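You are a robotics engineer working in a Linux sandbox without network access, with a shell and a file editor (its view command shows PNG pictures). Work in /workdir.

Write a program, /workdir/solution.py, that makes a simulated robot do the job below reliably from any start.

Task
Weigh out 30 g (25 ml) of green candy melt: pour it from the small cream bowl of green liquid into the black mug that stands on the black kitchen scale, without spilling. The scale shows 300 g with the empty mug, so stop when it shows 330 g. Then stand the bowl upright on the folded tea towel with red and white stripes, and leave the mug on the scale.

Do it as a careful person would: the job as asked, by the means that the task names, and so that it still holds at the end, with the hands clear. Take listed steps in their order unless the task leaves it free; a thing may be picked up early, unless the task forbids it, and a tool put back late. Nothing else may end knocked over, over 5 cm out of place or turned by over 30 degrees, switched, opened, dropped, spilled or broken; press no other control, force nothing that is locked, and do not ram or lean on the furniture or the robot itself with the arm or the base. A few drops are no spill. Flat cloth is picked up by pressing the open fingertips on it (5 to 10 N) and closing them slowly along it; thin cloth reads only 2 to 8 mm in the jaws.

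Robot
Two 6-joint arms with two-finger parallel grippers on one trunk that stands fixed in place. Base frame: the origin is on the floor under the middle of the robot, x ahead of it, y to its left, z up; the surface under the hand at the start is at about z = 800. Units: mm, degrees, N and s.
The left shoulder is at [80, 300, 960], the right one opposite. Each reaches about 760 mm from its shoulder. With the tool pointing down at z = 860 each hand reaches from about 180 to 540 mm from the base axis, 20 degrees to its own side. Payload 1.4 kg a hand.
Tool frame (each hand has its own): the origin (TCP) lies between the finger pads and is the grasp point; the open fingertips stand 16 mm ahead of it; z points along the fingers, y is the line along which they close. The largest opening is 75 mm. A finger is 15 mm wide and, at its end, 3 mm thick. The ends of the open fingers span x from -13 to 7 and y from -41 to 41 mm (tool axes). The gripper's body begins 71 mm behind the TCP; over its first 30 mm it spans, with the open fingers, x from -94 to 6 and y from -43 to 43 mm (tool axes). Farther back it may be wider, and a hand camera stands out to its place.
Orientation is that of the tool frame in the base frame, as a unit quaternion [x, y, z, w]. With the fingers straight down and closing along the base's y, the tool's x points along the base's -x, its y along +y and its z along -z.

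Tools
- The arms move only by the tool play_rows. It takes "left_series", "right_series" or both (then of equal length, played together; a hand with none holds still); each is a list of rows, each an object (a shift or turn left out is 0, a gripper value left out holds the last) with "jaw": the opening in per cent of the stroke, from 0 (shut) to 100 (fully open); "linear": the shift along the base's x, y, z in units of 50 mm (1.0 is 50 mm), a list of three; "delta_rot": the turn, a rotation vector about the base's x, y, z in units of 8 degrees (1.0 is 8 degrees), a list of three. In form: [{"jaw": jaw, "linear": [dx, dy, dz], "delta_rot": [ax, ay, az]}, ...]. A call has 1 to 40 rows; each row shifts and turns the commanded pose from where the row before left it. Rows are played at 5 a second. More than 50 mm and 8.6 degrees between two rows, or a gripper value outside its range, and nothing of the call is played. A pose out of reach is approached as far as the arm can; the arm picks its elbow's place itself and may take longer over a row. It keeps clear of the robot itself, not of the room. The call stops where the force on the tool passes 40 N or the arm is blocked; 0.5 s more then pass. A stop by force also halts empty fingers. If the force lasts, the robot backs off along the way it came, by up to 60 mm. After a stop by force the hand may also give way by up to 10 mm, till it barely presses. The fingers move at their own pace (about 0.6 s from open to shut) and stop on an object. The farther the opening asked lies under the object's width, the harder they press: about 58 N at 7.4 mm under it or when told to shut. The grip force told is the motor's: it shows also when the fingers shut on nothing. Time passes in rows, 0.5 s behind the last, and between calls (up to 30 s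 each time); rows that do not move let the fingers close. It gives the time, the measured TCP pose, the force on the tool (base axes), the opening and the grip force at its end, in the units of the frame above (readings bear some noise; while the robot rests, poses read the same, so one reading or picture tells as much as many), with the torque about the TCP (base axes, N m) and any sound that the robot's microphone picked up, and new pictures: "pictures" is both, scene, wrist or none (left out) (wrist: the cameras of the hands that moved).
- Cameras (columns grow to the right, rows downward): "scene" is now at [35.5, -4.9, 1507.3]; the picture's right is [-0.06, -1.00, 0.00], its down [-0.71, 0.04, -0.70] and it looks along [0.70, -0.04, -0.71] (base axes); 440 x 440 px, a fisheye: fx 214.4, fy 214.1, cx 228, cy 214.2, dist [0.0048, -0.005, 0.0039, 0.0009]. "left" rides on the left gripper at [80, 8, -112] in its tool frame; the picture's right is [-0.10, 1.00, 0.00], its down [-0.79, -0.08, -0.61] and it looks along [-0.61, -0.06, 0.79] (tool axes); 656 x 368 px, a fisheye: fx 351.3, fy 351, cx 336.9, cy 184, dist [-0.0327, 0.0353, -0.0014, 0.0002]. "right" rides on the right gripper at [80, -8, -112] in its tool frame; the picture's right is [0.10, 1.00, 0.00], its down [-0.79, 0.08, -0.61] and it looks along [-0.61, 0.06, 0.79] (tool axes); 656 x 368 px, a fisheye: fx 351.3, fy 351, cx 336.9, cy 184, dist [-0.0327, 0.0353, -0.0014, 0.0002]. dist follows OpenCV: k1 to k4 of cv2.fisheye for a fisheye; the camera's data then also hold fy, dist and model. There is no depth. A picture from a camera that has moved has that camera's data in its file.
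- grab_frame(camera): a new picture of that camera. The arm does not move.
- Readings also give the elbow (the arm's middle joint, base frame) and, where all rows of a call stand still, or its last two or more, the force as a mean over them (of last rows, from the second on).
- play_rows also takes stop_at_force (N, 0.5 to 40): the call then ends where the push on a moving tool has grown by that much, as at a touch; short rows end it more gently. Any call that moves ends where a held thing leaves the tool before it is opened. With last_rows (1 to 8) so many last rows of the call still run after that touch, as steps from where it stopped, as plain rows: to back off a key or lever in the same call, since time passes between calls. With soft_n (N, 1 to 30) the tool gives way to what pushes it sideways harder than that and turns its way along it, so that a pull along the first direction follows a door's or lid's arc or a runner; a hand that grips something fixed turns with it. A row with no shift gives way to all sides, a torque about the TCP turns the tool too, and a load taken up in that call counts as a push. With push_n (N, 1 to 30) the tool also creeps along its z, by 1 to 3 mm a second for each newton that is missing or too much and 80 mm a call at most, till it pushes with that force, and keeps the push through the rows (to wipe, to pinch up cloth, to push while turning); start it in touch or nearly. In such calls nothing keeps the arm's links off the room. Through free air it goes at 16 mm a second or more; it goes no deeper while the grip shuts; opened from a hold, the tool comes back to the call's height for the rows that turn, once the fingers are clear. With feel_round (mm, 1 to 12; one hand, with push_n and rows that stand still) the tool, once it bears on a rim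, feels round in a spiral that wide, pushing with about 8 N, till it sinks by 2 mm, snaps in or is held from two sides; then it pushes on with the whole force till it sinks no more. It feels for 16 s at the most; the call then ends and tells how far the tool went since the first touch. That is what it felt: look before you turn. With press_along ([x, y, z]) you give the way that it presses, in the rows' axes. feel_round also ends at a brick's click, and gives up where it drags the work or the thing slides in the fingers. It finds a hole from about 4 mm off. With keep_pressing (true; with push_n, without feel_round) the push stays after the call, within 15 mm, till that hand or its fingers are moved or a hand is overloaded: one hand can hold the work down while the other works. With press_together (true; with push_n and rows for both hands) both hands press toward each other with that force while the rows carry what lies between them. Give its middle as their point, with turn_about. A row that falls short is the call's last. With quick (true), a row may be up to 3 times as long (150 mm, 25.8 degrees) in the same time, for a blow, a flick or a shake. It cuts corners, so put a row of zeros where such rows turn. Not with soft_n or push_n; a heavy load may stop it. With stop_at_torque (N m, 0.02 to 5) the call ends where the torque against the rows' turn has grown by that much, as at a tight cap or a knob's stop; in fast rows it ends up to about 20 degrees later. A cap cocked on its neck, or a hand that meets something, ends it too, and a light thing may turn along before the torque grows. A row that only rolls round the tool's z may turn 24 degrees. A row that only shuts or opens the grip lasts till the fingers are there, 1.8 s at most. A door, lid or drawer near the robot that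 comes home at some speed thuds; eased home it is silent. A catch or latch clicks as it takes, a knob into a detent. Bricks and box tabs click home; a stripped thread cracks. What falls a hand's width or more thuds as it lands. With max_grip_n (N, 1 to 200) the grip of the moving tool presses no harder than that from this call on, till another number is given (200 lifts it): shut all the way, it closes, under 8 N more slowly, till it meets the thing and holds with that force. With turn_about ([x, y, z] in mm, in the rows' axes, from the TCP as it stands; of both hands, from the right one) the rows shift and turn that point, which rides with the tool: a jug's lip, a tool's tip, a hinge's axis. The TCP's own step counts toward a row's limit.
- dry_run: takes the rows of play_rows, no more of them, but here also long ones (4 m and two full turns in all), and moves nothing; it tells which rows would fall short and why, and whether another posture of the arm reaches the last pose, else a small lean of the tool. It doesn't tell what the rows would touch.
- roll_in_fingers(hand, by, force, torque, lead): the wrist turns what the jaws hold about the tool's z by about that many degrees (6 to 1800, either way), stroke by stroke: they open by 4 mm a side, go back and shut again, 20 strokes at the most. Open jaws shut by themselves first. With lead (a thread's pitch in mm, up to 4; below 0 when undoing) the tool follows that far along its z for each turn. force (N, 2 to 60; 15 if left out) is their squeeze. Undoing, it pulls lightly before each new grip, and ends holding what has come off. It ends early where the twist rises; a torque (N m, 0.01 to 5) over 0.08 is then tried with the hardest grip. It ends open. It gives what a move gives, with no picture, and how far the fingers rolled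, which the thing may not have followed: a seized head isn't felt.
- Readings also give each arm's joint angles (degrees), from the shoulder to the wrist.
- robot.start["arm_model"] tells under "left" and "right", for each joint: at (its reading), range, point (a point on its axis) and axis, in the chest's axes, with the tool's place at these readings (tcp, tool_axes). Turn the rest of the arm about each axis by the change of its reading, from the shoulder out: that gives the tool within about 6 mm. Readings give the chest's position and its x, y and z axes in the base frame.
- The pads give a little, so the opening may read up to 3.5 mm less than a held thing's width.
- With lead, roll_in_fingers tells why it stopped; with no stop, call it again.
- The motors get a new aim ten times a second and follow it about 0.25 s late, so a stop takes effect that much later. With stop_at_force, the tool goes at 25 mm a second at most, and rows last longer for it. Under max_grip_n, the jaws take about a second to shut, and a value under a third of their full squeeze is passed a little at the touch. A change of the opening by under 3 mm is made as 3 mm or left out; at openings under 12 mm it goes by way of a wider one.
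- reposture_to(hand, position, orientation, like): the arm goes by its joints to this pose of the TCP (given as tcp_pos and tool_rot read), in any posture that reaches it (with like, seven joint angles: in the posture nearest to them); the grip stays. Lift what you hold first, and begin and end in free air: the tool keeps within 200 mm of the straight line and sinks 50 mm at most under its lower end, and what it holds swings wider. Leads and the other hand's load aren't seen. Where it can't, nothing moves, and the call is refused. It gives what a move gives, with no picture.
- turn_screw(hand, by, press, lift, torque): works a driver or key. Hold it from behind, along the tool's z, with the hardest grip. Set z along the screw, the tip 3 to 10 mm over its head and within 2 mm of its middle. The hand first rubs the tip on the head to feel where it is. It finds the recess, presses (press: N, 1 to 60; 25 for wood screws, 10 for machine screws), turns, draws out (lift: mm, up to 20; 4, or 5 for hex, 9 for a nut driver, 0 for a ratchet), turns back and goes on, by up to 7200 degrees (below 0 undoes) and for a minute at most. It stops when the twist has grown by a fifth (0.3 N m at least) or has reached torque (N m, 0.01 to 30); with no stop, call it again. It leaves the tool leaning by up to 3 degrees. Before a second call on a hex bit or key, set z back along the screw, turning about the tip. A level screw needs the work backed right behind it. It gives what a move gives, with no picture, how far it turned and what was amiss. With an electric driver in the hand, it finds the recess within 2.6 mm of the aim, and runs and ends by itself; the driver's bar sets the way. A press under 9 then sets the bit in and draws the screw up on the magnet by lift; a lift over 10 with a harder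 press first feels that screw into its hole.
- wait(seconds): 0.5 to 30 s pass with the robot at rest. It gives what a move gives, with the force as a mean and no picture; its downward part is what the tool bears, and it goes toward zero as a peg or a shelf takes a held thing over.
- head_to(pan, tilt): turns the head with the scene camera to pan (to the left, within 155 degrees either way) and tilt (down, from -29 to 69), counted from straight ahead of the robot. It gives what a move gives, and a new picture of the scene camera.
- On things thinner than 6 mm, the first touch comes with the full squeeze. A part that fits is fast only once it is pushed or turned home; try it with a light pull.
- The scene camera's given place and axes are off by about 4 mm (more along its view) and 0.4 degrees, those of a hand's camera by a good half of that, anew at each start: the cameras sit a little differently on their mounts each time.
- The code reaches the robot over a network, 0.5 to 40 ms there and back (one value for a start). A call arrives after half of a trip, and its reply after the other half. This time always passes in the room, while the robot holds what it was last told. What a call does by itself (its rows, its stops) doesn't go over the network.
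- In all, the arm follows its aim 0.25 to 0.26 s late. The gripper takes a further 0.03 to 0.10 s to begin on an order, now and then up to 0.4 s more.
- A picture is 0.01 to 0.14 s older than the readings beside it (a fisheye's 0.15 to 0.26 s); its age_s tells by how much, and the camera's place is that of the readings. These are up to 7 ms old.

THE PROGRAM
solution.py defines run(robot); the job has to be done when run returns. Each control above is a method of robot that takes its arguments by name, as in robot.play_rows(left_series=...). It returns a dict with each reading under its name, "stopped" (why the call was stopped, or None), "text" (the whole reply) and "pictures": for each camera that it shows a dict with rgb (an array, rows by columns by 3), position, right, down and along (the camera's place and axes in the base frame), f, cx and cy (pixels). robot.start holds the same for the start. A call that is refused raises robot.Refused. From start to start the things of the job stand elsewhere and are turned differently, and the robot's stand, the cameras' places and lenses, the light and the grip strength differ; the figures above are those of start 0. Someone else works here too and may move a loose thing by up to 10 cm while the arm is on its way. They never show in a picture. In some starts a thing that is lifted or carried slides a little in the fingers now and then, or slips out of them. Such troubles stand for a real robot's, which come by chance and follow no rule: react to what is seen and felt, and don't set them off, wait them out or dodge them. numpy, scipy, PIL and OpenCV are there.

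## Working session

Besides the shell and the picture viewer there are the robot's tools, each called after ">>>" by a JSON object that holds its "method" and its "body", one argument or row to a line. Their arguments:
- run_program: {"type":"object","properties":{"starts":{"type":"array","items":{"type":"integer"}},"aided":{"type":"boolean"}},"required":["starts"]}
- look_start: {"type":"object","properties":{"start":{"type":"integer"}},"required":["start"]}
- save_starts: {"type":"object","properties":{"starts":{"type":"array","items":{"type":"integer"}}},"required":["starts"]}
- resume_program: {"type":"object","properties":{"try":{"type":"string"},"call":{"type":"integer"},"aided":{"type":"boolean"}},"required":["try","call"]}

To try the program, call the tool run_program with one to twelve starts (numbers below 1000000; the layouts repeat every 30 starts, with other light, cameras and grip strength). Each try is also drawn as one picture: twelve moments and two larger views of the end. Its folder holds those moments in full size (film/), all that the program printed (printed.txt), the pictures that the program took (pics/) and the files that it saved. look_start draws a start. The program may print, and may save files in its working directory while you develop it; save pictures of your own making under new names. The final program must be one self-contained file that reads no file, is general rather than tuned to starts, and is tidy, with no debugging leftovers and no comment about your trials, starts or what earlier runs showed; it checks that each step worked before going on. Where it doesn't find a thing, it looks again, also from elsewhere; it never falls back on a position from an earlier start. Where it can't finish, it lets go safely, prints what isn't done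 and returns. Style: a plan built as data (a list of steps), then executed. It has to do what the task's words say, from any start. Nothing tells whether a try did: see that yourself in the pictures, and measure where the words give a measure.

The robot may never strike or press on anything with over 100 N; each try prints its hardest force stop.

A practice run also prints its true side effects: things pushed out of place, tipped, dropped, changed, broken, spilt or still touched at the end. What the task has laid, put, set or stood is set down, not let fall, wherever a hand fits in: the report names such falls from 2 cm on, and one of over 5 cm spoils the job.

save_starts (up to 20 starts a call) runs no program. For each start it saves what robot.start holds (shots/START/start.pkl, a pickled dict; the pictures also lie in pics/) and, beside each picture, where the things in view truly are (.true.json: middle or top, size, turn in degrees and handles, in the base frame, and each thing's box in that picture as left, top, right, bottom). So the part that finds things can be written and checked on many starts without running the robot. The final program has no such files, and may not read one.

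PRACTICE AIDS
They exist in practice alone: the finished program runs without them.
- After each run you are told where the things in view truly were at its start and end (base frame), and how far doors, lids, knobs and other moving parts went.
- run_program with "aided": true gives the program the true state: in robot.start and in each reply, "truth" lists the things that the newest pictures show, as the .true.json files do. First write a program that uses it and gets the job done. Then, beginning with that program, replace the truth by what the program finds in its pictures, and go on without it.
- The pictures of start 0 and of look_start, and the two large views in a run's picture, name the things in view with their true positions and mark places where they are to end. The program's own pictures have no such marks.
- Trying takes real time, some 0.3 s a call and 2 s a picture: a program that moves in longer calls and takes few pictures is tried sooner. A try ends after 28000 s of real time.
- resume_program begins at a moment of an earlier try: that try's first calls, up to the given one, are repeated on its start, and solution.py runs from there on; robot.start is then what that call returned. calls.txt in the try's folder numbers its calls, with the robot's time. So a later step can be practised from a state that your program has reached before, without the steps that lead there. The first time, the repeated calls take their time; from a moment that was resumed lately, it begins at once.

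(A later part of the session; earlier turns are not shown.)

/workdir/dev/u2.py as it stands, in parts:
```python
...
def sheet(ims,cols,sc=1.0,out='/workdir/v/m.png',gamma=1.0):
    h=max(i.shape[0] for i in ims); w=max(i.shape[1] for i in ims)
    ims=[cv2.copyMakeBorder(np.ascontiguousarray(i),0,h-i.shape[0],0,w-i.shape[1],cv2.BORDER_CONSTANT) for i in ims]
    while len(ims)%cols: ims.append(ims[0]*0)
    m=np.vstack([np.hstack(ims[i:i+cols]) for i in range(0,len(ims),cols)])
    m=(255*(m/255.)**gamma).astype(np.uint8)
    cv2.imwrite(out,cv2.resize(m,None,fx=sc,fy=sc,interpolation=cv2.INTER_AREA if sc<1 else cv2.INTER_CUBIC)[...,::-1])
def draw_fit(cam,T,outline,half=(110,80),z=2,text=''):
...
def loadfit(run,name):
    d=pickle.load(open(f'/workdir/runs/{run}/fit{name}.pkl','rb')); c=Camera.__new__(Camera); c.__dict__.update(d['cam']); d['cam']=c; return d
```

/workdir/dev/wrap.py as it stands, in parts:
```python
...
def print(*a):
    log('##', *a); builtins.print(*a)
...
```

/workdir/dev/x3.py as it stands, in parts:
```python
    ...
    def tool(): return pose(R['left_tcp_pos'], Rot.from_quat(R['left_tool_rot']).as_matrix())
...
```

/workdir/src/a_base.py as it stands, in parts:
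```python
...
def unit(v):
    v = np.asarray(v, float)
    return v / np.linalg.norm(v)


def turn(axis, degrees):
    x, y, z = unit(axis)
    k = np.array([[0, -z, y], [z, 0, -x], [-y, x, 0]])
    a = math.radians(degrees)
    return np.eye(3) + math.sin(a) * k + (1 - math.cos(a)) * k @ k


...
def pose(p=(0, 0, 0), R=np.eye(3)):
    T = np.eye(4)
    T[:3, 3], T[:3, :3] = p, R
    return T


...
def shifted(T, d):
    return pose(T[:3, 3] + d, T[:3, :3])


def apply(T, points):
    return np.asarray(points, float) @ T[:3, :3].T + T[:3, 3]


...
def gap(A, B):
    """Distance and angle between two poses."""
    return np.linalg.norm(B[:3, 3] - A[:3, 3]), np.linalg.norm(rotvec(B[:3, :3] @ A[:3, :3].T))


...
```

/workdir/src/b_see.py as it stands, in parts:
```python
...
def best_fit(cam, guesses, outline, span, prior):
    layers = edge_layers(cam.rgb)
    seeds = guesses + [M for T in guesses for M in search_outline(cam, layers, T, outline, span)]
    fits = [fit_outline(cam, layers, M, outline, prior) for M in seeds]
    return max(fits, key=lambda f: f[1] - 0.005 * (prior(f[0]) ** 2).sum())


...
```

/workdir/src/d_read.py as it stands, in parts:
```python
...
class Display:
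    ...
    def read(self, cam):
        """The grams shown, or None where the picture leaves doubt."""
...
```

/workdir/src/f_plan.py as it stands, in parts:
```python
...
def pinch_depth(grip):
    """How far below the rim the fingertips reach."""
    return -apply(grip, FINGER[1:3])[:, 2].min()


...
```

```bash
cd /workdir; head -70 runs/020_start148/log.txt | cut -c1-220; cat dev/v3.py
```

```text
2 swing left p [ 301.7  398.8 1001.6] lag [-1.7  1.2 -1.6] q4 105 w 75.1 F [3.1, 0.5, 2.3]
4 swing right p [ 300.3 -397.2 1000.5] lag [-0.3 -2.8 -0.5] q4 105 w 75.1 F [-0.3, 2.0, -1.0]
5 survey bowl [708. -32. 839.] mug [ 456. -244.  913.] towel [413.9  88.9 817. ] scale [ 438. -242.  818.] [[919.0, 26.0, 989.0, 38.0], [759.0, -282.0, 951.0, 38.0]]
grasp right 48 -8
6 swing right p [ 591.9 -114.7  989.8] lag [ 2.6  3.4 -2.8] q4 43 w 75.1 F [-2.2, -0.7, 0.4]
9 bowl 32 fit 0.42 at [701.2 -46.9 829.9] d [ -6.8 -14.9  -9.1] tilt [ 3.4 -0.3] [700.1 -46.9 810.5] [([709.0, -42.0, 820.0], -45.0, 0)]
10 nudge right p [685.4 -84.3 849.1] lag [ 1.4 -1.5 -4.6] q4 50 w 33.6 F [6.4, 1.9, 1.5]
12 bowl 14 fit 0.51 at [709.5 -44.3 828.8] d [ 8.3  2.6 -1.2] tilt [2.7 0.5] [708.6 -44.5 809.3] [([709.0, -42.0, 820.0], -45.0, 0)]
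13 nudge right p [702.  -78.3 820.4] lag [ 0.3  1.5 -7.9] q4 40 w 33.6 F [-3.6, -2.0, 1.1]
15 bowl 12 fit 0.52 at [712.5 -39.2 828. ] d [ 3.   5.1 -0.8] tilt [-0.1  1.3] [712.5 -39.7 808.5] [([709.0, -42.0, 820.0], -45.0, 0)]
16 trim right p [699.8 -72.8 817.5] lag [-1.3  1.8 -6.4] q4 40 w 33.6 F [-12.0, -5.3, 0.5]
18 bowl 12 fit 0.58 at [716.8 -38.1 827.4] d [ 4.3  1.1 -0.6] tilt [0.6 1.1] [716.6 -38.5 807.9] [([709.0, -42.0, 820.0], -45.0, 0)]
19 nudge right p [714.4 -71.  818.6] lag [-1.3  1.7 -6.8] q4 35 w 33.6 F [-6.3, -2.2, 0.6]
21 bowl 12 fit 0.54 at [717.6 -37.7 827.1] d [ 0.8  0.4 -0.2] tilt [2.  2.6] [716.9 -38.6 807.7] [([709.0, -42.0, 820.0], -45.0, 0)]
22 set_jaws right p [714.4 -70.3 818.7] lag [-1.3  1.  -6.9] q4 35 w 8.1 F [-4.1, -3.0, 0.9]
24 t45 HELD fit 0.43 w 8.1 depth 25.2 lean 49.6 slope 21.2 tilt 3.3 d [5.1 4.  1.4] [([709.0, -42.0, 820.0], -45.0, 0)]
27 t50 HELD fit 0.50 w 8.1 depth 22.8 lean 51.5 slope 19.9 tilt 1.5 d [-0.8 -0.2  0.1] [([709.0, -41.0, 839.0], -45.0, 1)]
28 t55.0 carry tilt 0.0/4.4 err [ -5.3  -0.9 -23.3] sag [ 3.4  0.8 21.1] w 2.0 q4 46
30 t56 HELD fit 0.38 w 2.0 depth 11.7 lean 56.1 slope 20.3 tilt 8.4 d [ -6.7   4.9 -10. ] [([652.0, -53.0, 972.0], -61.0, 3)]
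31 t64.1 carry tilt 0.0/1.5 err [-1.2 -1.   2.1] sag [0. 0. 8.] w 2.0 q4 119
32 t65.8 carry tilt 3.0/3.4 err [-4.7 -1.3  2.2] sag [3.2 0.7 6.8] w 2.0 q4 125
33 t67.3 carry tilt 3.0/3.4 err [-2.5 -0.6  3.4] sag [4.9 1.1 4.8] w 2.0 q4 128
35 t68 HELD fit 0.37 w 2.0 depth 10.5 lean 57.7 slope 16.4 tilt 7.7 d [-9.   3.8 -8.5] [([411.0, -339.0, 953.0], -58.0, 6)]
35 mug_ 30 fit 0.56 at [ 460.4 -242.6  899.5] d [  4.4   1.4 -13.5] tilt [ 4.2 -1. ]  [([453.0, -268.0, 865.0], -90.0, 0)]
36 t72.5 carry tilt 3.0/4.4 err [-6.8 -0.  -6.5] sag [9.2 1.1 8.6] w 2.0 q4 127
37 swing left p [ 329.5 -158.4  923.8] lag [-0.8 -4.4 -1.3] q4 91 w 75.1 F [0.4, 1.5, 0.0]
39 -> 300
41 -> 300
stream to 326
43 t85.3 carry tilt 8.0/7.6 err [0.3 2.  2. ] sag [9.2 1.1 8.6] w 2.0 q4 126 -> 341
45 t86.6 carry tilt 0.0/2.3 err [1.7 0.6 1.2] sag [9.2 1.1 8.6] w 2.0 q4 126
48 -> 300
50 -> 300
stream to 326
52 t96.0 carry tilt 8.0/7.9 err [3.6 0.3 2.2] sag [ 4.9 -0.4  6.5] w 2.0 q4 126 -> 362
54 t97.3 carry tilt 0.0/2.5 err [-2.   0.3 -0.7] sag [ 4.9 -0.4  6.5] w 2.0 q4 127
57 -> 300
59 -> 300
stream to 326
61 t106.4 carry tilt 8.0/7.1 err [0.9 1.3 1. ] sag [ 4.9 -0.4  6.5] w 2.0 q4 127 -> 422
63 t107.7 carry tilt 0.0/2.1 err [-1.8 -0.9  1.6] sag [6.2 0.2 5.1] w 2.0 q4 127
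66 -> 300
68 -> 300
stream to 326
70 t116.9 carry tilt 8.0/7.5 err [1.1 1.  0.8] sag [6.2 0.2 5.1] w 2.0 q4 127 -> 368
72 t118.2 carry tilt 0.0/2.3 err [-0.5 -0.3 -1. ] sag [6.2 0.2 5.1] w 2.0 q4 127
75 -> 300
77 -> 300
stream to 326
79 t127.3 carry tilt 8.0/7.1 err [1.9 0.9 0.4] sag [6.2 0.2 5.1] w 2.0 q4 127 -> 458
81 t128.6 carry tilt 0.0/2.2 err [-0.1 -0.1 -0.4] sag [6.2 0.2 5.1] w 2.0 q4 127
84 -> 300
86 -> 300
stream to 326
88 t137.8 carry tilt 8.0/7.0 err [1.5 2.1 0.3] sag [6.2 0.2 5.1] w 2.0 q4 127 -> 420
90 t139.1 carry tilt 0.0/2.1 err [-0.  -0.6 -0.3] sag [6.2 0.2 5.1] w 2.0 q4 127
93 -> 300
95 -> 300
stream to 326
97 t148.2 carry tilt 8.0/7.6 err [2.2 0.8 0.7] sag [ 4.5 -1.   5. ] w 2.0 q4 127 -> 400
99 t149.5 carry tilt 0.0/2.0 err [-0.5 -0.7  0.6] sag [ 4.5 -1.   5. ] w 2.0 q4 127
102 -> 300
104 -> 300
stream to 326
106 t158.7 carry tilt 8.0/7.6 err [0.7 0.  0.5] sag [ 4.5 -1.   5. ] w 2.0 q4 127 -> 459
108 t160.0 carry tilt 0.0/1.9 err [-0.8 -0.9  0.8] sag [ 4.5 -1.   5. ] w 2.0 q4 127
111 -> 300
113 -> 300
stream to 326
115 t169.2 carry tilt 8.0/7.1 err [0.6 0.1 0.6] sag [ 4.5 -1.   5. ] w 2.0 q4 127 -> 444
exec(open('/workdir/dev/u2.py').read())
ims=[]
for a in sys.argv[1:]:
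    run,name=a.split(':'); d=loadfit(run,name); o=globals()[d['outline']]
    ims.append(draw_fit(d['cam'],d['M'],o,half=(115,85) ,z=2,text='%s %.2f'%(a,d['s'])))
    ims.append(draw_fit(d['cam'],d['M'],lambda e:[],half=(115,85) ,z=2))
sheet(ims,2,1.0,gamma=0.8)
```

```bash
cd /workdir; head -20 runs/020_start135/log.txt | cut -c1-260; grep -h "bowl 32" runs/0{16,17,18,19,20}*/log.txt | awk '{print $5, $0}' | sed -E 's/.* (fit [0-9.]+) at.* d (\[[^]]*\]).*/\1 \2/' | tr '\n' ';'
```

```text
2 swing left p [300.4 398.8 999.8] lag [-0.4  1.2  0.2] q4 105 w 75.0 F [3.4, 0.6, 2.5]
4 swing right p [ 301.4 -398.9  999.6] lag [-1.4 -1.1  0.4] q4 105 w 75.0 F [3.4, 0.4, 1.7]
5 survey bowl [ 586. -108.  839.] mug [ 354. -190.  913.] towel [301.8  79.5 817. ] scale [ 336. -192.  818.] [[823.0, 78.0, 992.0, 38.0], [658.0, -230.0, 950.0, 38.0]]
grasp left 42 -8
6 swing left p [508.   -5.7 993.1] lag [-0.6 -2.6 -5.6] q4 55 w 75.0 F [0.2, 0.7, 0.0]
9 bowl 32 fit 0.48 at [ 579.6 -128.5  864. ] d [ -6.4 -20.5  25. ] tilt [-1.2  3.8] [ 580.  -129.8  844.6] [([587.0, -118.0, 820.0], -172.0, 0)]
## Could not pick up the bowl: the bowl does not stand where it was seen.
11 swing left p [302.5 400.3 999.6] lag [-2.5 -0.3  0.4] q4 105 w 75.0 F [4.3, 1.1, 2.0]
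12 survey bowl [ 588. -108.  839.] mug [ 354. -192.  913.] towel [301.6  80.1 817. ] scale [ 338. -192.  818.] [[827.0, 78.0, 989.0, 38.0], [659.0, -231.0, 951.0, 38.0]]
grasp left 42 -8
13 swing left p [508.7  -5.2 992.1] lag [ 0.5 -3.3 -4.6] q4 54 w 75.0 F [-3.0, 2.8, -0.9]
16 bowl 32 fit 0.51 at [ 579.1 -127.8  864.4] d [ -8.9 -19.8  25.4] tilt [-1.5  3.5] [ 579.6 -129.   844.9] [([587.0, -118.0, 820.0], -172.0, 0)]
## Could not pick up the bowl: the bowl does not stand where it was seen.
18 swing left p [301.8 400.1 998.7] lag [-1.8 -0.1  1.3] q4 106 w 75.0 F [1.4, 0.7, 0.8]
19 survey bowl [ 588. -108.  839.] mug [ 354. -192.  913.] towel [301.6  79.8 817. ] scale [ 338. -192.  818.] [[827.0, 78.0, 989.0, 38.0], [659.0, -231.0, 951.0, 38.0]]
grasp left 42 -8
20 swing left p [509.9  -5.7 992.4] lag [-0.7 -2.8 -4.9] q4 54 w 75.0 F [-1.6, 0.4, 0.8]
23 bowl 32 fit 0.52 at [ 579.1 -127.9  864.7] d [ -8.9 -19.9  25.7] tilt [-1.2  3.8] [ 579.5 -129.2  845.2] [([587.0, -118.0, 820.0], -172.0, 0)]
## Could not pick up the bowl: the bowl does not stand where it was seen.
25 swing left p [301.5 401.2 998.5] lag [-1.5 -1.2  1.5] q4 106 w 75.0 F [0.6, -1.2, 0.2]
fit 0.66 [ -7.5 -11.4   2. ];fit 0.66 [-8.2  4.3 -4.5];fit 0.59 [1.5 1.1 2.3];fit 0.66 [-7.4 -5.7  2.1];fit 0.66 [-5.9  6.2 -5.3];fit 0.54 [ 15.8  -2.2 -24.2];fit 0.60 [12.2 -1.6 -5.8];fit 0.62 [-4.9 -3.   9.4];fit 0.55 [-5.1 -8.   7.3];fit 0.54 [-12.9 -13.5   7.8];fit 0.64 [-12.1   4.1  -3.4];fit 0.62 [-9.1 -3.7 -7.7];fit 0.53 [ 6.4 -6.1  4.7];fit 0.57 [-15.2  -3.9   3.2];fit 0.52 [  0.8 -10.2   0.1];fit 0.41 [-8.  -2.8  6.7];fit 0.65 [-8.2  5.6 -3.9];fit 0.34 [ 23.7  11.4 -20. ];fit 0.34 [ 23.4  11.3 -20. ];fit 0.29 [-2.5 19.4  3. ];fit 0.31 [-2.8 22.2  2.8];fit 0.32 [ 23.2  10.6 -20.2];fit 0.35 [ 23.6  10.9 -19.6];fit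 0.33 [ 23.3  13.  -19.7];fit 0.63 [ -9.1 -10.3  10.9];fit 0.61 [-16.   -5.    4.4];fit 0.49 [ 7.3  0.6 11.8];fit 0.64 [-5.  -0.9  9.7];fit 0.64 [ -0.4 -10.7   4.1];fit 0.48 [-4.1 -1.9 17.8];fit 0.52 [ -0.3 -10.3  -0.7];fit 0.59 [-6.6  7.5 -4.6];fit 0.55 [-6.9 -1.9  8.4];fit 0.55 [ 3.5 -4.6 14.2];fit 0.39 [ 2.6  8.6 -5.4];fit 0.48 [ -6.4 -20.5  25. ];fit 0.51 [ -8.9 -19.8  25.4];fit 0.52 [ -8.9 -19.9  25.7];fit 0.49 [ -8.5 -20.3  25. ];fit 0.49 [ -8.4 -20.5  25.1];fit 0.46 [ -7.9 -20.6  24.8];fit 0.49 [ -9.  -20.1  25.5];fit 0.50 [ -8.1 -20.5  25.1];fit 0.53 [-3.7 -5.4  0.1];fit 0.52 [ -9.3   1.6 -11.9];fit 0.48 [ 4.5 -9.1 21.2];fit 0.58 [-9.2  5.1 10.5];fit 0.61 [-0.8 -5.  -1.7];fit 0.42 [ -6.8 -14.9  -9.1];fit 0.50 [-4.5 -1.9 17.8];fit 0.48 [-2.6 -1.3 17.7];fit 0.64 [-7.1  5.6 -3.8];grep: runs/018*/log.txt: No such file or directory
```

```bash
cd /workdir; python3 dev/v3.py 020_start148:024h 020_start148:027h 020_start148:030h 020_start148:035h; cat dev/u2.py | head -40
```

```text
import pickle, json, glob, sys, os
for f in sorted(glob.glob('/workdir/src/[a-z]_*.py')): exec(compile(open(f).read(),f,'exec'))
np.set_printoptions(precision=1, suppress=True, linewidth=170)
def shot(s): return pickle.load(open(f'/workdir/shots/{s%30}/start.pkl','rb'))
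def truth(s):
    t={}
    for c in ['scene','left','right']:
        for x in json.load(open(f'/workdir/shots/{s%30}/pics/000_{c}.true.json'))['things']: t[x['name']]=x
    return t
def loadpic(f):
    d=json.load(open(f.replace('.png','.json'))); d['rgb']=cv2.imread(f)[...,::-1].copy(); return d
def rep(run,n): return pickle.load(open(f'/workdir/runs/{run}/rep{n:03d}.pkl','rb'))
def sheet(ims,cols,sc=1.0,out='/workdir/v/m.png',gamma=1.0):
    h=max(i.shape[0] for i in ims); w=max(i.shape[1] for i in ims)
    ims=[cv2.copyMakeBorder(np.ascontiguousarray(i),0,h-i.shape[0],0,w-i.shape[1],cv2.BORDER_CONSTANT) for i in ims]
    while len(ims)%cols: ims.append(ims[0]*0)
    m=np.vstack([np.hstack(ims[i:i+cols]) for i in range(0,len(ims),cols)])
    m=(255*(m/255.)**gamma).astype(np.uint8)
    cv2.imwrite(out,cv2.resize(m,None,fx=sc,fy=sc,interpolation=cv2.INTER_AREA if sc<1 else cv2.INTER_CUBIC)[...,::-1])
def draw_fit(cam,T,outline,half=(110,80),z=2,text=''):
    c=cam.project(T[:3,3]-10*T[:3,2])
    M=np.array([[z,0,z*(half[0]-c[0])],[0,z,z*(half[1]-c[1])]])
    im=cv2.warpAffine(cam.rgb,M,(2*half[0]*z,2*half[1]*z),flags=cv2.INTER_CUBIC)
    for _,uv,n,k in drawn(cam,T,outline):
        for p,g in zip(uv,sample(cam.free,uv)>0.9):
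            x=M@[p[0],p[1],1]; cv2.circle(im,(int(round(x[0])),int(round(x[1]))),1,(0,255,255) if g else (255,0,255),-1)
    cv2.putText(im,text,(3,14),0,0.5,(255,255,255),1)
    return im
if os.path.exists('/workdir/v/m.png'): os.remove('/workdir/v/m.png')
class Fake:
    def __init__(s,st): s.start=st
def world(s):
    T=truth(s); bowl=np.array(T['small bowl']['centre']); bowl[2]=839; mug=np.array(T['mug']['centre'])+[0,19,0]; mug[2]=913
    towel=np.array(T['folded tea towel']['centre']); towel[2]=817
    return bowl,mug,towel
def rpose(r,h): return pose(r[h+'_tcp_pos'],Rot.from_quat(r[h+'_tool_rot']).as_matrix())
_m={}
def oldcam(run,n):
    r=rep(run,n); h=[k for k in r['pictures']][0]; s=int(run.split('start')[1]); st=shot(s)
    if (run,h) not in _m:
```

View /workdir/v/m.png

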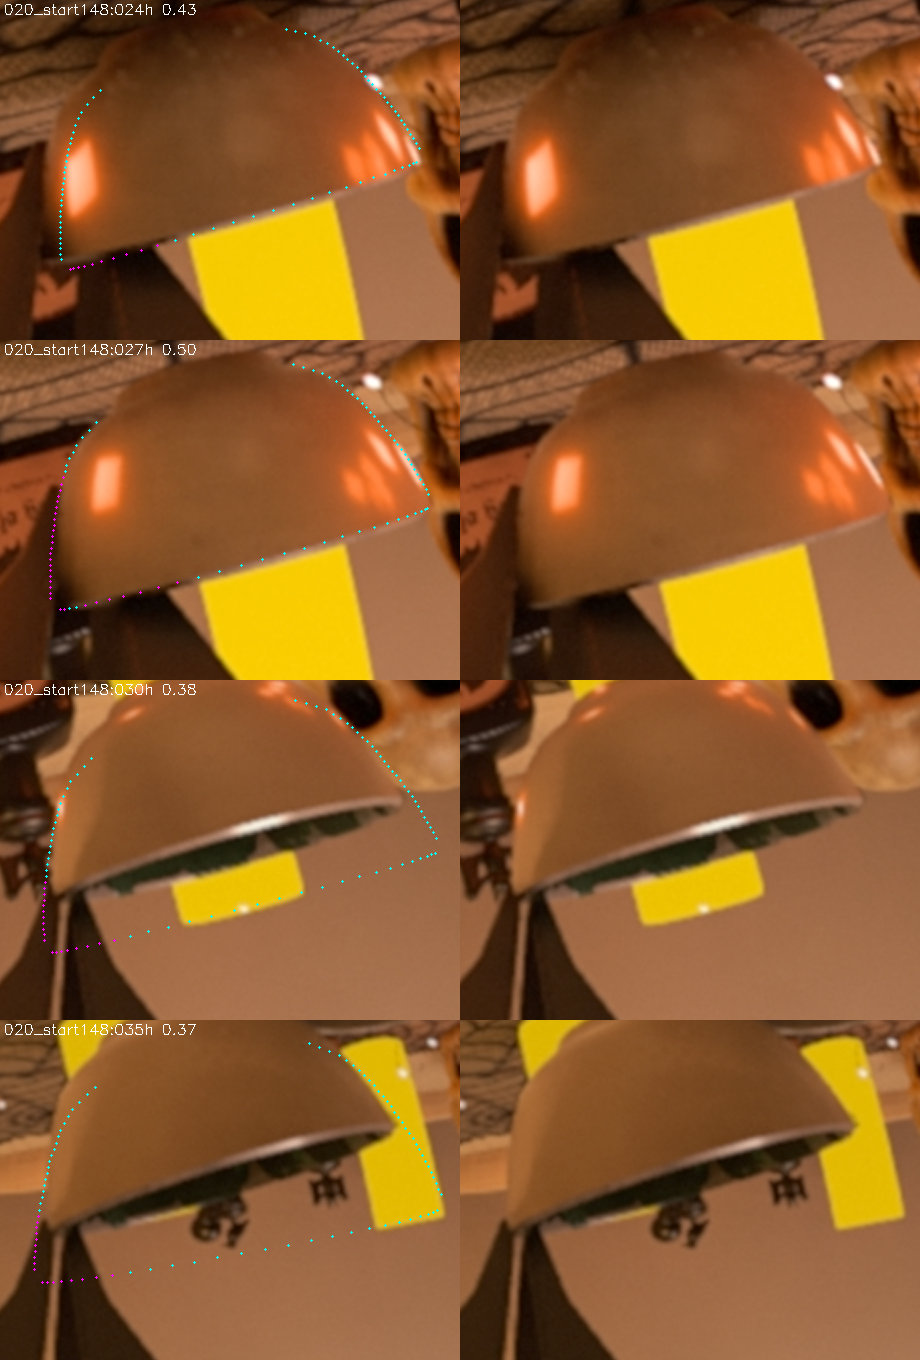

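```bash
cd /workdir; sed -n 40,80p dev/u2.py; cat > dev/t27.py <<'EOF'
exec(open('/workdir/dev/u2.py').read())
import time
from multiprocessing import Pool
def new(cam, T, tool):
    def prior(M):
        tipped, moved = (M[:3, 2:] - T[:3, 2:]).T @ tool[:3, :3]
        return np.r_[np.degrees(tipped) / [6, 2, 6], moved / [6, 2, 6]]
    tips = apply(tool, [0, 0, 8])
    down = unit(np.cross(np.cross(tool[:3,1], -T[:3, 2]), tool[:3,1]))
    g=[]
    for angle, slide in [(0,0),(-6,0),(6,0),(12,0),(0,12),(12,12),(0,22),(12,22)]:
        R=turn(tool[:3, 1], angle)
        g.append(shifted(pose(tips - R @ tips, R) @ T, slide*down))
    return best_fit(cam, g, bowl_outline, 10, prior)
def desc(M,tool):
    B=np.linalg.inv(M)@tool
    return 'd%.1f l%.1f s%.1f'%(pinch_depth(B), np.degrees(np.arctan2(-B[2, 0], -B[2, 2])), np.degrees(np.arcsin(abs(B[2, 1]))))
def one(f):
    run=f.split('/')[-2]; n=f.split('fit')[-1][:-4]; d=loadfit(run,n)
    t=time.time(); M,s=new(d['cam'],d['T'],d['tool']); t=time.time()-t
    return run,n,d['s'],desc(d['M'],d['tool']),s,desc(M,d['tool']),gap(M,d['M']),t,M
fs=sorted(glob.glob('/workdir/runs/020*/fit*h.pkl'))
with Pool(os.cpu_count()) as p: res=p.map(one,fs)
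ims=[]
for r in res:
    if r[6][0]>1.5 or r[6][1]>3:
        print(r[0],r[1],'%.2f %s -> %.2f %s'%r[2:6],np.array(r[6]),'%.1fs'%r[7])
        d=loadfit(r[0],r[1]); ims.append(draw_fit(d['cam'],r[8],bowl_outline,half=(115,85),z=2,text='%s %s %.2f'%(r[0],r[1],r[4])))
print(len(res))
sheet(ims[:9],3,0.9,gamma=0.8)
EOF
nproc; time python3 dev/t27.py
```

```text
    if (run,h) not in _m:
        lens=Camera(loadpic(f'/workdir/runs/{run}/pics/000_{h}.png')); mount=np.linalg.inv(rpose(st,h))@pose(lens.p,lens.R)
        mount[:3,3]+=camera_shift(lens.placed(mount),st[h+'_width']); _m[run,h]=lens,mount
    lens,mount=_m[run,h]; P=rpose(r,h); cam=lens.placed(P@mount); cam.rgb=r['pictures'][h]['rgb']
    for f in fingers(r[h+'_width']): cam.hide_behind(apply(P,f))
    return cam,P,r
def loadfit(run,name):
    d=pickle.load(open(f'/workdir/runs/{run}/fit{name}.pkl','rb')); c=Camera.__new__(Camera); c.__dict__.update(d['cam']); d['cam']=c; return d
2
020_start126 024h 0.51 d22.1 l45.8 s20.2 -> 0.51 d21.9 l45.9 s20.0 [0.4 4.3] 0.5s
020_start131 018h 0.54 d23.0 l44.8 s18.0 -> 0.58 d22.6 l45.0 s17.8 [0.9 3.7] 0.5s
020_start136 022h 0.53 d23.3 l40.6 s18.9 -> 0.54 d23.1 l41.0 s18.7 [0.2 3.9] 0.6s
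020_start138 050h 0.43 d24.2 l34.1 s18.2 -> 0.45 d23.6 l33.9 s17.7 [2.5 0.5] 0.6s
020_start138 214h 0.45 d24.9 l33.1 s18.3 -> 0.49 d23.5 l33.6 s17.7 [2.8 0.7] 0.6s
020_start145 215h 0.44 d23.1 l43.8 s20.4 -> 0.50 d22.2 l44.3 s19.5 [0.8 4.6] 0.5s
020_start148 030h 0.38 d11.7 l56.1 s20.3 -> 0.56 d3.5 l52.2 s19.9 [15.2  5.5] 0.5s
020_start148 035h 0.37 d10.5 l57.7 s16.4 -> 0.62 d3.2 l52.6 s21.2 [18.4  7.1] 0.5s
020_start148 1075h 0.43 d4.3 l51.1 s20.3 -> 0.60 d3.3 l53.3 s21.6 [2.8 3.2] 0.5s
020_start148 1216h 0.63 d3.6 l52.8 s21.0 -> 0.84 d2.8 l53.6 s21.2 [1.6 5.9] 0.5s
020_start148 181h 0.35 d10.9 l57.4 s16.6 -> 0.63 d3.3 l52.5 s20.9 [18.3  6.3] 0.5s
020_start148 329h 0.36 d10.9 l57.9 s16.7 -> 0.61 d3.5 l52.3 s21.0 [18.1  8. ] 0.5s
020_start148 475h 0.37 d10.3 l57.9 s16.8 -> 0.57 d3.4 l52.4 s20.9 [17.1  7. ] 0.5s
020_start148 623h 0.36 d9.4 l58.9 s16.5 -> 0.58 d3.4 l52.5 s20.8 [16.8  7.4] 0.5s
020_start148 771h 0.42 d7.9 l62.8 s17.7 -> 0.55 d4.0 l52.0 s21.1 [12.5 11.4] 0.5s
020_start148 919h 0.38 d10.0 l58.3 s17.1 -> 0.55 d3.6 l52.5 s20.7 [15.5  6.6] 0.5s
020_start26 266h 0.57 d11.9 l21.5 s19.8 -> 0.58 d11.8 l21.5 s19.9 [0.2 3.8] 0.6s
020_start26 269h 0.29 d8.3 l24.2 s17.1 -> 0.38 d12.3 l15.7 s18.8 [5.4 8.5] 0.6s
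81
real	0m24.033s
user	0m43.497s
sys	0m0.414s
```

```bash
cd /workdir; for s in 61 26 126 141 144; do echo == $s; grep HELD runs/020_start$s/log.txt | sed -E 's/ d \[[^]]*\]//' | cut -c1-150; done; grep -n -E "carry tilt" runs/020_start61/log.txt | sed -n 75,125p | cut -c1-120
```

```text
== 61
27 t47 HELD fit 0.55 w 8.3 depth 24.8 lean 51.3 slope 17.8 tilt 3.7 [([709.0, 49.0, 821.0], 102.0, 2)]
30 t52 HELD fit 0.54 w 5.9 depth 23.4 lean 44.7 slope 18.0 tilt 4.2 [([716.0, 48.0, 841.0], 109.0, 6)]
36 t65 HELD fit 0.56 w 5.8 depth 21.3 lean 42.4 slope 20.1 tilt 5.3 [([456.0, -43.0, 970.0], 60.0, 6)]
67 t97 HELD fit 0.57 w 4.3 depth 19.4 lean 37.9 slope 19.6 tilt 3.3 [([421.0, -132.0, 946.0], 61.0, 5)]
137 t144 HELD fit 0.53 w 4.1 depth 19.9 lean 35.2 slope 19.5 tilt 14.8 [([422.0, -128.0, 950.0], 64.0, 15)]
177 t178 HELD fit 0.53 w 3.7 depth 19.8 lean 30.5 slope 19.1 tilt 18.8 [([425.0, -131.0, 948.0], 66.0, 19)]
197 t204 HELD fit 0.49 w 3.2 depth 16.8 lean 24.5 slope 17.8 tilt 16.0 [([425.0, -131.0, 940.0], 70.0, 18)]
265 t251 HELD fit 0.46 w 3.0 depth 14.9 lean 21.6 slope 17.6 tilt 16.8 [([425.0, -132.0, 947.0], 72.0, 19)]
324 t303 HELD fit 0.54 w 3.0 depth 13.4 lean 21.0 slope 18.8 tilt 10.2 [([425.0, -126.0, 963.0], 74.0, 10)]
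== 26
47 t83 HELD fit 0.46 w 4.8 depth 24.4 lean 39.3 slope 18.7 tilt 3.0 [([597.0, 46.0, 821.0], -162.0, 1)]
51 t89 HELD fit 0.41 w 4.8 depth 23.3 lean 38.8 slope 18.6 tilt 5.9 [([602.0, 48.0, 854.0], -162.0, 4)]
56 t103 HELD fit 0.51 w 4.3 depth 24.5 lean 35.0 slope 17.8 tilt 3.0 [([393.0, -269.0, 975.0], -156.0, 2)]
59 t105 HELD fit 0.53 w 4.3 depth 23.4 lean 35.8 slope 18.1 tilt 3.7 [([392.0, -266.0, 961.0], -154.0, 4)]
149 t172 HELD fit 0.50 w 3.6 depth 19.0 lean 27.1 slope 18.8 tilt 14.4 [([421.0, -181.0, 956.0], -156.0, 15)]
158 t184 HELD fit 0.54 w 2.9 depth 14.8 lean 24.6 slope 20.0 tilt 11.6 [([418.0, -183.0, 962.0], -158.0, 12)]
195 t208 HELD fit 0.54 w 2.7 depth 12.8 lean 20.6 slope 20.3 tilt 17.9 [([418.0, -184.0, 957.0], -159.0, 18)]
266 t280 HELD fit 0.57 w 2.7 depth 11.9 lean 21.5 slope 19.8 tilt 1.6 [([414.0, -181.0, 977.0], -160.0, 2)]
269 t288 HELD fit 0.29 w 2.5 depth 8.3 lean 24.2 slope 17.1 tilt 3.9 [([319.0, 141.0, 972.0], -139.0, 4)]
278 t311 HELD fit 0.45 w 2.5 depth 9.5 lean 17.3 slope 19.6 tilt 3.3 [([414.0, -482.0, 998.0], 153.0, 3)]
== 126
24 t40 HELD fit 0.51 w 5.9 depth 22.1 lean 45.8 slope 20.2 tilt 0.5 [([709.0, -75.0, 820.0], 105.0, 3)]
28 t46 HELD fit 0.50 w 5.0 depth 20.8 lean 39.6 slope 18.9 tilt 10.1 [([719.0, -74.0, 858.0], 98.0, 8)]
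32 t58 HELD fit 0.46 w 4.8 depth 19.9 lean 36.5 slope 19.3 tilt 3.1 [([398.0, -359.0, 986.0], 106.0, 3)]
36 t62 HELD fit 0.57 w 4.8 depth 19.8 lean 36.3 slope 19.4 tilt 2.5 [([389.0, -360.0, 959.0], 106.0, 1)]
118 t124 HELD fit 0.60 w 4.5 depth 15.9 lean 33.7 slope 18.6 tilt 14.5 [([407.0, -284.0, 949.0], 104.0, 13)]
198 t190 HELD fit 0.59 w 3.9 depth 13.0 lean 32.1 slope 21.2 tilt 21.2 [([408.0, -285.0, 944.0], 98.0, 18)]
272 t257 HELD fit 0.59 w 3.9 depth 12.6 lean 33.4 slope 20.3 tilt 0.5 [([405.0, -282.0, 968.0], 96.0, 2)]
== 141
30 t46 HELD fit 0.63 w 8.6 depth 28.2 lean 47.0 slope 19.8 tilt 3.2 [([654.0, -62.0, 820.0], 4.0, 2)]
33 t50 HELD fit 0.69 w 8.5 depth 27.6 lean 47.5 slope 20.4 tilt 3.8 [([656.0, -62.0, 846.0], 4.0, 2)]
36 t55 HELD fit 0.62 w 7.6 depth 24.5 lean 49.9 slope 22.1 tilt 6.2 [([600.0, -26.0, 969.0], 6.0, 8)]
41 t64 HELD fit 0.63 w 7.6 depth 27.7 lean 44.6 slope 23.2 tilt 5.3 [([451.0, -19.0, 948.0], -40.0, 5)]
64 t94 HELD fit 0.54 w 6.7 depth 24.5 lean 43.8 slope 23.8 tilt 1.9 [([426.0, -126.0, 965.0], -36.0, 3)]
73 t105 HELD fit 0.42 w 5.9 depth 22.7 lean 42.2 slope 25.2 tilt 2.7 [([423.0, -128.0, 966.0], -33.0, 4)]
221 t216 HELD fit 0.43 w 5.8 depth 28.1 lean 35.9 slope 20.1 tilt 5.5 [([424.0, -126.0, 983.0], -32.0, 3)]
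224 t225 HELD fit 0.45 w 5.0 depth 26.3 lean 33.3 slope 18.9 tilt 9.4 [([344.0, 186.0, 993.0], -17.0, 8)]
== 144
21 t37 HELD fit 0.54 w 6.4 depth 23.1 lean 47.6 slope 19.9 tilt 2.2 [([707.0, 63.0, 820.0], 14.0, 2)]
24 t41 HELD fit 0.59 w 6.4 depth 21.7 lean 51.7 slope 20.1 tilt 2.8 [([710.0, 65.0, 840.0], 14.0, 2)]
30 t54 HELD fit 0.64 w 6.4 depth 20.8 lean 48.9 slope 18.2 tilt 1.0 [([437.0, 7.0, 968.0], -36.0, 2)]
38 t71 HELD fit 0.59 w 5.4 depth 19.1 lean 50.6 slope 20.2 tilt 6.5 [([420.0, -65.0, 967.0], -34.0, 5)]
143 t140 HELD fit 0.53 w 5.1 depth 20.6 lean 47.6 slope 20.4 tilt 15.5 [([418.0, -72.0, 970.0], -36.0, 15)]
190 t185 HELD fit 0.56 w 4.8 depth 19.9 lean 43.5 slope 21.4 tilt 18.0 [([419.0, -75.0, 967.0], -33.0, 17)]
234 t223 HELD fit 0.51 w 4.5 depth 23.5 lean 36.1 slope 18.0 tilt 5.4 [([420.0, -75.0, 981.0], -29.0, 3)]
125:225 t219.6 carry tilt 36.5/27.2 err [-2.   1.5 -9.7] sag [ 15.6 -30.   30. ] w 3.2 q4 19 -> 327
126:227 t220.6 carry tilt 37.0/27.5 err [-1.2  1.  -0.5] sag [ 15. -30.  30.] w 3.2 q4 20 -> 327
127:229 t221.5 carry tilt 37.5/27.8 err [-2.3  0.8 -0.7] sag [ 15.2 -30.   30. ] w 3.2 q4 20 -> 327
128:231 t222.3 carry tilt 38.0/27.8 err [-1.7  0.3  0.9] sag [ 14.8 -30.   30. ] w 3.2 q4 17 -> 327
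129:233 t223.4 carry tilt 38.5/28.3 err [-2.3  2.2 -1.6] sag [ 14.8 -30.   30. ] w 3.2 q4 19 -> 327
130:235 t224.4 carry tilt 39.0/28.9 err [ -3.5   2.  -12.3] sag [ 15.3 -30.   30. ] w 3.2 q4 18 -> 327
131:237 t225.3 carry tilt 39.5/29.4 err [ -2.9   1.7 -12.2] sag [ 15.5 -30.   30. ] w 3.2 q4 17 -> 327
132:239 t226.2 carry tilt 40.0/30.2 err [ -3.2   1.7 -12.1] sag [ 15.9 -30.   30. ] w 3.2 q4 20 -> 327
133:241 t227.1 carry tilt 40.5/30.2 err [ -3.1   1.9 -12. ] sag [ 16.2 -30.   30. ] w 3.2 q4 20 -> 327
134:243 t228.0 carry tilt 41.0/30.9 err [ -2.2   2.4 -11.7] sag [ 16. -30.  30.] w 3.2 q4 17 -> 327
135:245 t228.8 carry tilt 41.5/31.5 err [ -3.4   3.4 -10.2] sag [ 16.4 -30.   30. ] w 3.2 q4 18 -> 327
136:247 t229.9 carry tilt 42.0/32.0 err [-2.8  1.7 -4.1] sag [ 16.5 -30.   30. ] w 3.2 q4 19 -> 327
137:249 t230.8 carry tilt 42.5/32.3 err [-3.4  3.2 -8.2] sag [ 16.8 -30.   30. ] w 3.2 q4 20 -> 332
138:251 t232.6 carry tilt 26.5/17.4 err [ -1.1   2.5 -11. ] sag [ 16.6 -30.   30. ] w 3.2 q4 27
142:258 t243.5 carry tilt 25.0/15.9 err [-1.6  2.  -7.5] sag [ 16.3 -30.   30. ] w 3.0 q4 28
147:267 t255.1 carry tilt 39.5/28.1 err [-2.2  2.7  2.9] sag [ 14.6 -30.   30. ] w 3.0 q4 16 -> 328
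148:269 t256.0 carry tilt 40.0/28.1 err [-4.4  5.3 -6.6] sag [ 15.3 -30.   30. ] w 3.0 q4 18 -> 328
149:271 t256.9 carry tilt 40.5/28.8 err [ -4.2   4.7 -12.2] sag [ 15.9 -30.   30. ] w 3.0 q4 17 -> 328
150:273 t257.8 carry tilt 41.0/28.8 err [ -4.1   4.8 -11.8] sag [ 16.4 -30.   30. ] w 3.0 q4 17 -> 328
151:275 t258.7 carry tilt 41.5/28.8 err [ -4.    5.  -11.7] sag [ 16.6 -30.   30. ] w 3.0 q4 17 -> 328
152:277 t259.6 carry tilt 42.0/29.7 err [ -4.3   4.8 -16. ] sag [ 17.1 -30.   30. ] w 3.0 q4 19 -> 332
153:279 t261.3 carry tilt 26.0/14.8 err [ -2.4   6.2 -17.1] sag [ 17.5 -30.   30. ] w 3.0 q4 30
157:286 t271.5 carry tilt 40.5/28.2 err [-1.3  4.3 -1.3] sag [ 15.6 -30.   30. ] w 3.0 q4 19 -> 328
158:288 t272.4 carry tilt 41.0/28.5 err [-2.3  4.  -2.1] sag [ 15.2 -30.   30. ] w 3.0 q4 21 -> 328
159:290 t273.3 carry tilt 41.5/29.2 err [ -4.3   4.8 -10. ] sag [ 15.9 -30.   30. ] w 3.0 q4 22 -> 328
160:292 t274.2 carry tilt 42.0/29.6 err [-3.6  4.3 -9.3] sag [ 16.1 -30.   30. ] w 3.0 q4 21 -> 328
161:294 t275.1 carry tilt 42.5/30.2 err [-3.9  4.5 -5.1] sag [ 16.6 -30.   30. ] w 3.0 q4 20 -> 328
162:296 t275.9 carry tilt 43.0/30.4 err [-3.   4.1 -3.3] sag [ 16.4 -30.   30. ] w 3.0 q4 19 -> 328
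163:298 t277.0 carry tilt 43.5/31.1 err [-2.7  5.4 -2.3] sag [ 16.1 -30.   30. ] w 3.0 q4 20 -> 328
164:300 t278.0 carry tilt 44.0/31.7 err [-3.3  4.6 -8.9] sag [ 16. -30.  30.] w 3.0 q4 20 -> 328
165:302 t278.9 carry tilt 44.5/32.1 err [ -3.8   5.4 -11.6] sag [ 16.1 -30.   30. ] w 3.0 q4 22 -> 328
166:304 t279.9 carry tilt 45.0/32.5 err [ -4.1   5.3 -11.1] sag [ 16.4 -30.   30. ] w 3.0 q4 22 -> 328
167:306 t280.9 carry tilt 45.5/33.1 err [-4.4  4.9 -2.8] sag [ 17. -30.  30.] w 3.0 q4 18 -> 328
168:308 t281.8 carry tilt 46.0/33.5 err [-4.1  5.  -5.4] sag [ 17.4 -30.   30. ] w 3.0 q4 19 -> 333
169:310 t283.5 carry tilt 30.0/19.0 err [-2.9  4.8 -6.6] sag [ 18. -30.  30.] w 3.0 q4 25
172:316 t294.7 carry tilt 0.0/11.3 err [ 3.5  9.3 -7.2] sag [ 16.5 -30.   30. ] w 3.0 q4 39
177:325 t310.1 carry tilt 0.0/11.7 err [-14.1  37.9 -25.5] sag [  9.2 -22.3  27.9] w 3.0 q4 123
178:326 t312.2 carry tilt 0.0/12.0 err [-7.9 15.8 -1.1] sag [ 14.5 -30.   30. ] w 3.0 q4 132
179:328 t314.0 carry tilt 0.0/12.0 err [-1.4  9.3  1.1] sag [ 15.9 -30.   30. ] w 3.0 q4 135
```

```bash
cd /workdir; ls runs/020_start61 | grep -v -E 'pkl' ; sed -n 195,232p runs/020_start61/calls.txt | cut -c1-200; grep -n -E "carry tilt" runs/020_start61/log.txt | sed -n 52,75p | cut -c1-120; python3 - <<'EOF'
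import pickle,glob
for n in (197,265,324):
    r=pickle.load(open(f'/workdir/runs/020_start61/rep{n}.pkl','rb')); print(r.keys()); print(r['text'][:600]); break
s=pickle.load(open('/workdir/shots/1/start.pkl','rb')); print(s['arm_model']['left']['range'])
EOF
```

```text
calls.txt
film
film.png
log.txt
pics
printed.txt
solution.py
195 202.6 s grab_frame
196 203.8 s wait
197 203.8 s grab_frame
198 206.7 s play_rows
199 207.6 s play_rows
200 207.7 s grab_frame
201 208.7 s play_rows
202 208.8 s grab_frame
203 209.6 s play_rows
204 209.6 s grab_frame
205 210.5 s play_rows
206 210.5 s grab_frame
207 211.4 s play_rows
208 211.4 s grab_frame
209 212.3 s play_rows
210 212.3 s grab_frame
211 213.4 s play_rows
212 213.4 s grab_frame
213 214.3 s play_rows
214 214.3 s grab_frame
215 215.2 s play_rows
216 215.2 s grab_frame
217 216.1 s play_rows
218 216.1 s grab_frame
219 217.0 s play_rows
220 217.0 s grab_frame
221 217.8 s play_rows
222 217.9 s grab_frame
223 218.7 s play_rows
224 218.8 s grab_frame
225 219.6 s play_rows
226 219.6 s grab_frame
227 220.6 s play_rows
228 220.6 s grab_frame
229 221.5 s play_rows
230 221.5 s grab_frame
231 222.3 s play_rows
232 222.4 s grab_frame
88:155 t155.3 carry tilt 17.4/18.4 err [ -2.1  -1.4 -10.2] sag [ 3.2 -2.6 12.1] w 4.1 q4 47
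92:162 t165.8 carry tilt 31.9/31.6 err [-1.   0.8 -3. ] sag [ 3.  -3.2  9.4] w 4.1 q4 44 -> 324
93:164 t166.6 carry tilt 32.6/32.1 err [ 0.1  1.1 -0. ] sag [ 3.  -3.2  9.4] w 4.1 q4 43 -> 324
94:166 t167.7 carry tilt 33.3/32.7 err [0.  0.6 2.8] sag [ 3.  -3.2  9.4] w 4.1 q4 42 -> 325
95:168 t168.6 carry tilt 34.0/33.6 err [0.5 0.7 4.3] sag [ 2.4 -3.4  6.9] w 4.1 q4 42 -> 330
96:170 t170.3 carry tilt 18.0/18.9 err [ -0.6  -1.7 -10.7] sag [ 2.7 -2.2 13. ] w 3.8 q4 46
101:179 t182.2 carry tilt 32.5/32.3 err [ 1.1 -0.2  5.3] sag [ 1.8 -3.3  5.7] w 3.7 q4 18 -> 326
102:181 t183.2 carry tilt 33.0/32.8 err [ -1.6   1.9 -10.9] sag [ 2.4 -4.1 12.1] w 3.7 q4 27 -> 330
103:183 t185.0 carry tilt 17.0/17.7 err [-0.5 -1.6  2.8] sag [ 2.6 -3.1 10.1] w 3.7 q4 27
107:190 t195.9 carry tilt 15.5/16.4 err [ -1.3   1.  -12. ] sag [ 2.8 -3.  12.5] w 3.4 q4 35
112:199 t207.6 carry tilt 30.0/22.8 err [-2.7  4.7  8.7] sag [  5.  -11.3  16.1] w 3.2 q4 19 -> 327
113:201 t208.7 carry tilt 30.5/23.2 err [-2.4  3.   2.2] sag [  5.6 -13.9  17.4] w 3.2 q4 19 -> 327
114:203 t209.6 carry tilt 31.0/23.2 err [-2.3  3.   2.3] sag [  6.1 -16.5  18.8] w 3.2 q4 18 -> 327
115:205 t210.5 carry tilt 31.5/23.4 err [-2.6  2.3  4.4] sag [  6.8 -18.8  19. ] w 3.2 q4 16 -> 327
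116:207 t211.4 carry tilt 32.0/24.2 err [ -4.3   3.  -12.6] sag [  8.3 -21.3  29.2] w 3.2 q4 20 -> 327
117:209 t212.3 carry tilt 32.5/24.2 err [ -4.    2.9 -13. ] sag [  9.6 -23.9  30. ] w 3.2 q4 20 -> 327
118:211 t213.4 carry tilt 33.0/24.4 err [ -3.4   2.1 -12.5] sag [ 10.5 -26.   30. ] w 3.2 q4 20 -> 327
119:213 t214.3 carry tilt 33.5/24.4 err [ -3.3   2.2 -12.5] sag [ 11.2 -28.2  30. ] w 3.2 q4 20 -> 327
120:215 t215.2 carry tilt 34.0/24.9 err [ -4.3   1.6 -12.6] sag [ 12.6 -30.   30. ] w 3.2 q4 21 -> 327
121:217 t216.1 carry tilt 34.5/24.9 err [ -4.2   1.6 -12.5] sag [ 13.8 -30.   30. ] w 3.2 q4 20 -> 327
122:219 t217.0 carry tilt 35.0/25.5 err [ -3.9   1.9 -12.4] sag [ 14.9 -30.   30. ] w 3.2 q4 19 -> 327
123:221 t217.8 carry tilt 35.5/25.9 err [ -3.2   2.8 -11.8] sag [ 15.5 -30.   30. ] w 3.2 q4 19 -> 327
124:223 t218.7 carry tilt 36.0/26.4 err [-2.4  1.5 -9. ] sag [ 15.7 -30.   30. ] w 3.2 q4 19 -> 327
125:225 t219.6 carry tilt 36.5/27.2 err [-2.   1.5 -9.7] sag [ 15.6 -30.   30. ] w 3.2 q4 19 -> 327
dict_keys(['stopped', 'text', 'clock', 'left_tcp_pos', 'left_tool_rot', 'left_force', 'left_torque', 'left_width', 'left_grasp_force', 'left_joint angles', 'left_elbow', 'right_tcp_pos', 'right_tool_rot', 'right_force', 'right_torque', 'right_width', 'right_grasp_force', 'right_joint angles', 'right_elbow', 'chest position', 'chest axes', 'head pan, tilt', 'truth', 'pictures', "left joints allow a turn about the tool's z of", "right joints allow a turn about the tool's z of", 'left_mean force', 'right_mean force', 'taken'])
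taken
[[-148.0, 173.0], [-88.0, 118.0], [0.0, 0.0], [2.0, 175.0], [-88.0, 88.0], [2.0, 178.0], [-118.0, 118.0]]
```

```bash
cd /workdir; for d in runs/020* runs/019* runs/017*; do echo -n "$d: "; grep -E "carry tilt" $d/log.txt | sed -E 's/.*carry tilt ([0-9.]+)\/([0-9.]+).* q4 ([0-9]+).*/\1 \2 \3/' | awk 'BEGIN{m=999;e=0}{if($3<m)m=$3; d=$1-$2; if(d<0)d=-d; if(d>e)e=d}END{print "min q4",m,"max tilt err",e}'; done
```

```text
runs/020_start126: min q4 19 max tilt err 1.1
runs/020_start129: min q4 54 max tilt err 2.9
runs/020_start131: min q4 39 max tilt err 3.3
runs/020_start135: min q4 999 max tilt err 0
runs/020_start136: min q4 35 max tilt err 2.8
runs/020_start138: min q4 48 max tilt err 3.6
runs/020_start141: min q4 42 max tilt err 3.5
runs/020_start144: min q4 59 max tilt err 3.7
runs/020_start145: min q4 40 max tilt err 3.5
runs/020_start148: min q4 46 max tilt err 4.4
runs/020_start26: min q4 44 max tilt err 3.2
runs/020_start61: min q4 16 max tilt err 12.7
runs/019_start10: min q4 45 max tilt err 2.8
runs/019_start12: min q4 42 max tilt err 3.7
runs/019_start26: min q4 999 max tilt err 0
runs/019_start53: min q4 39 max tilt err 3.8
runs/019_start61: min q4 53 max tilt err 4.2
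runs/017_start10: min q4 33 max tilt err 2
runs/017_start13: min q4 24 max tilt err 2.7
runs/017_start3: min q4 54 max tilt err 4.3
runs/017_start31: min q4 49 max tilt err 3.6
runs/017_start4: min q4 47 max tilt err 4.4
runs/017_start5: min q4 36 max tilt err 4.1
runs/017_start50: min q4 44 max tilt err 3.7
runs/017_start53: min q4 42 max tilt err 3.6
runs/017_start61: min q4 999 max tilt err 0
runs/017_start7: min q4 55 max tilt err 3.7
runs/017_start72: min q4 51 max tilt err 3.9
runs/017_start8: min q4 59 max tilt err 3.1
```

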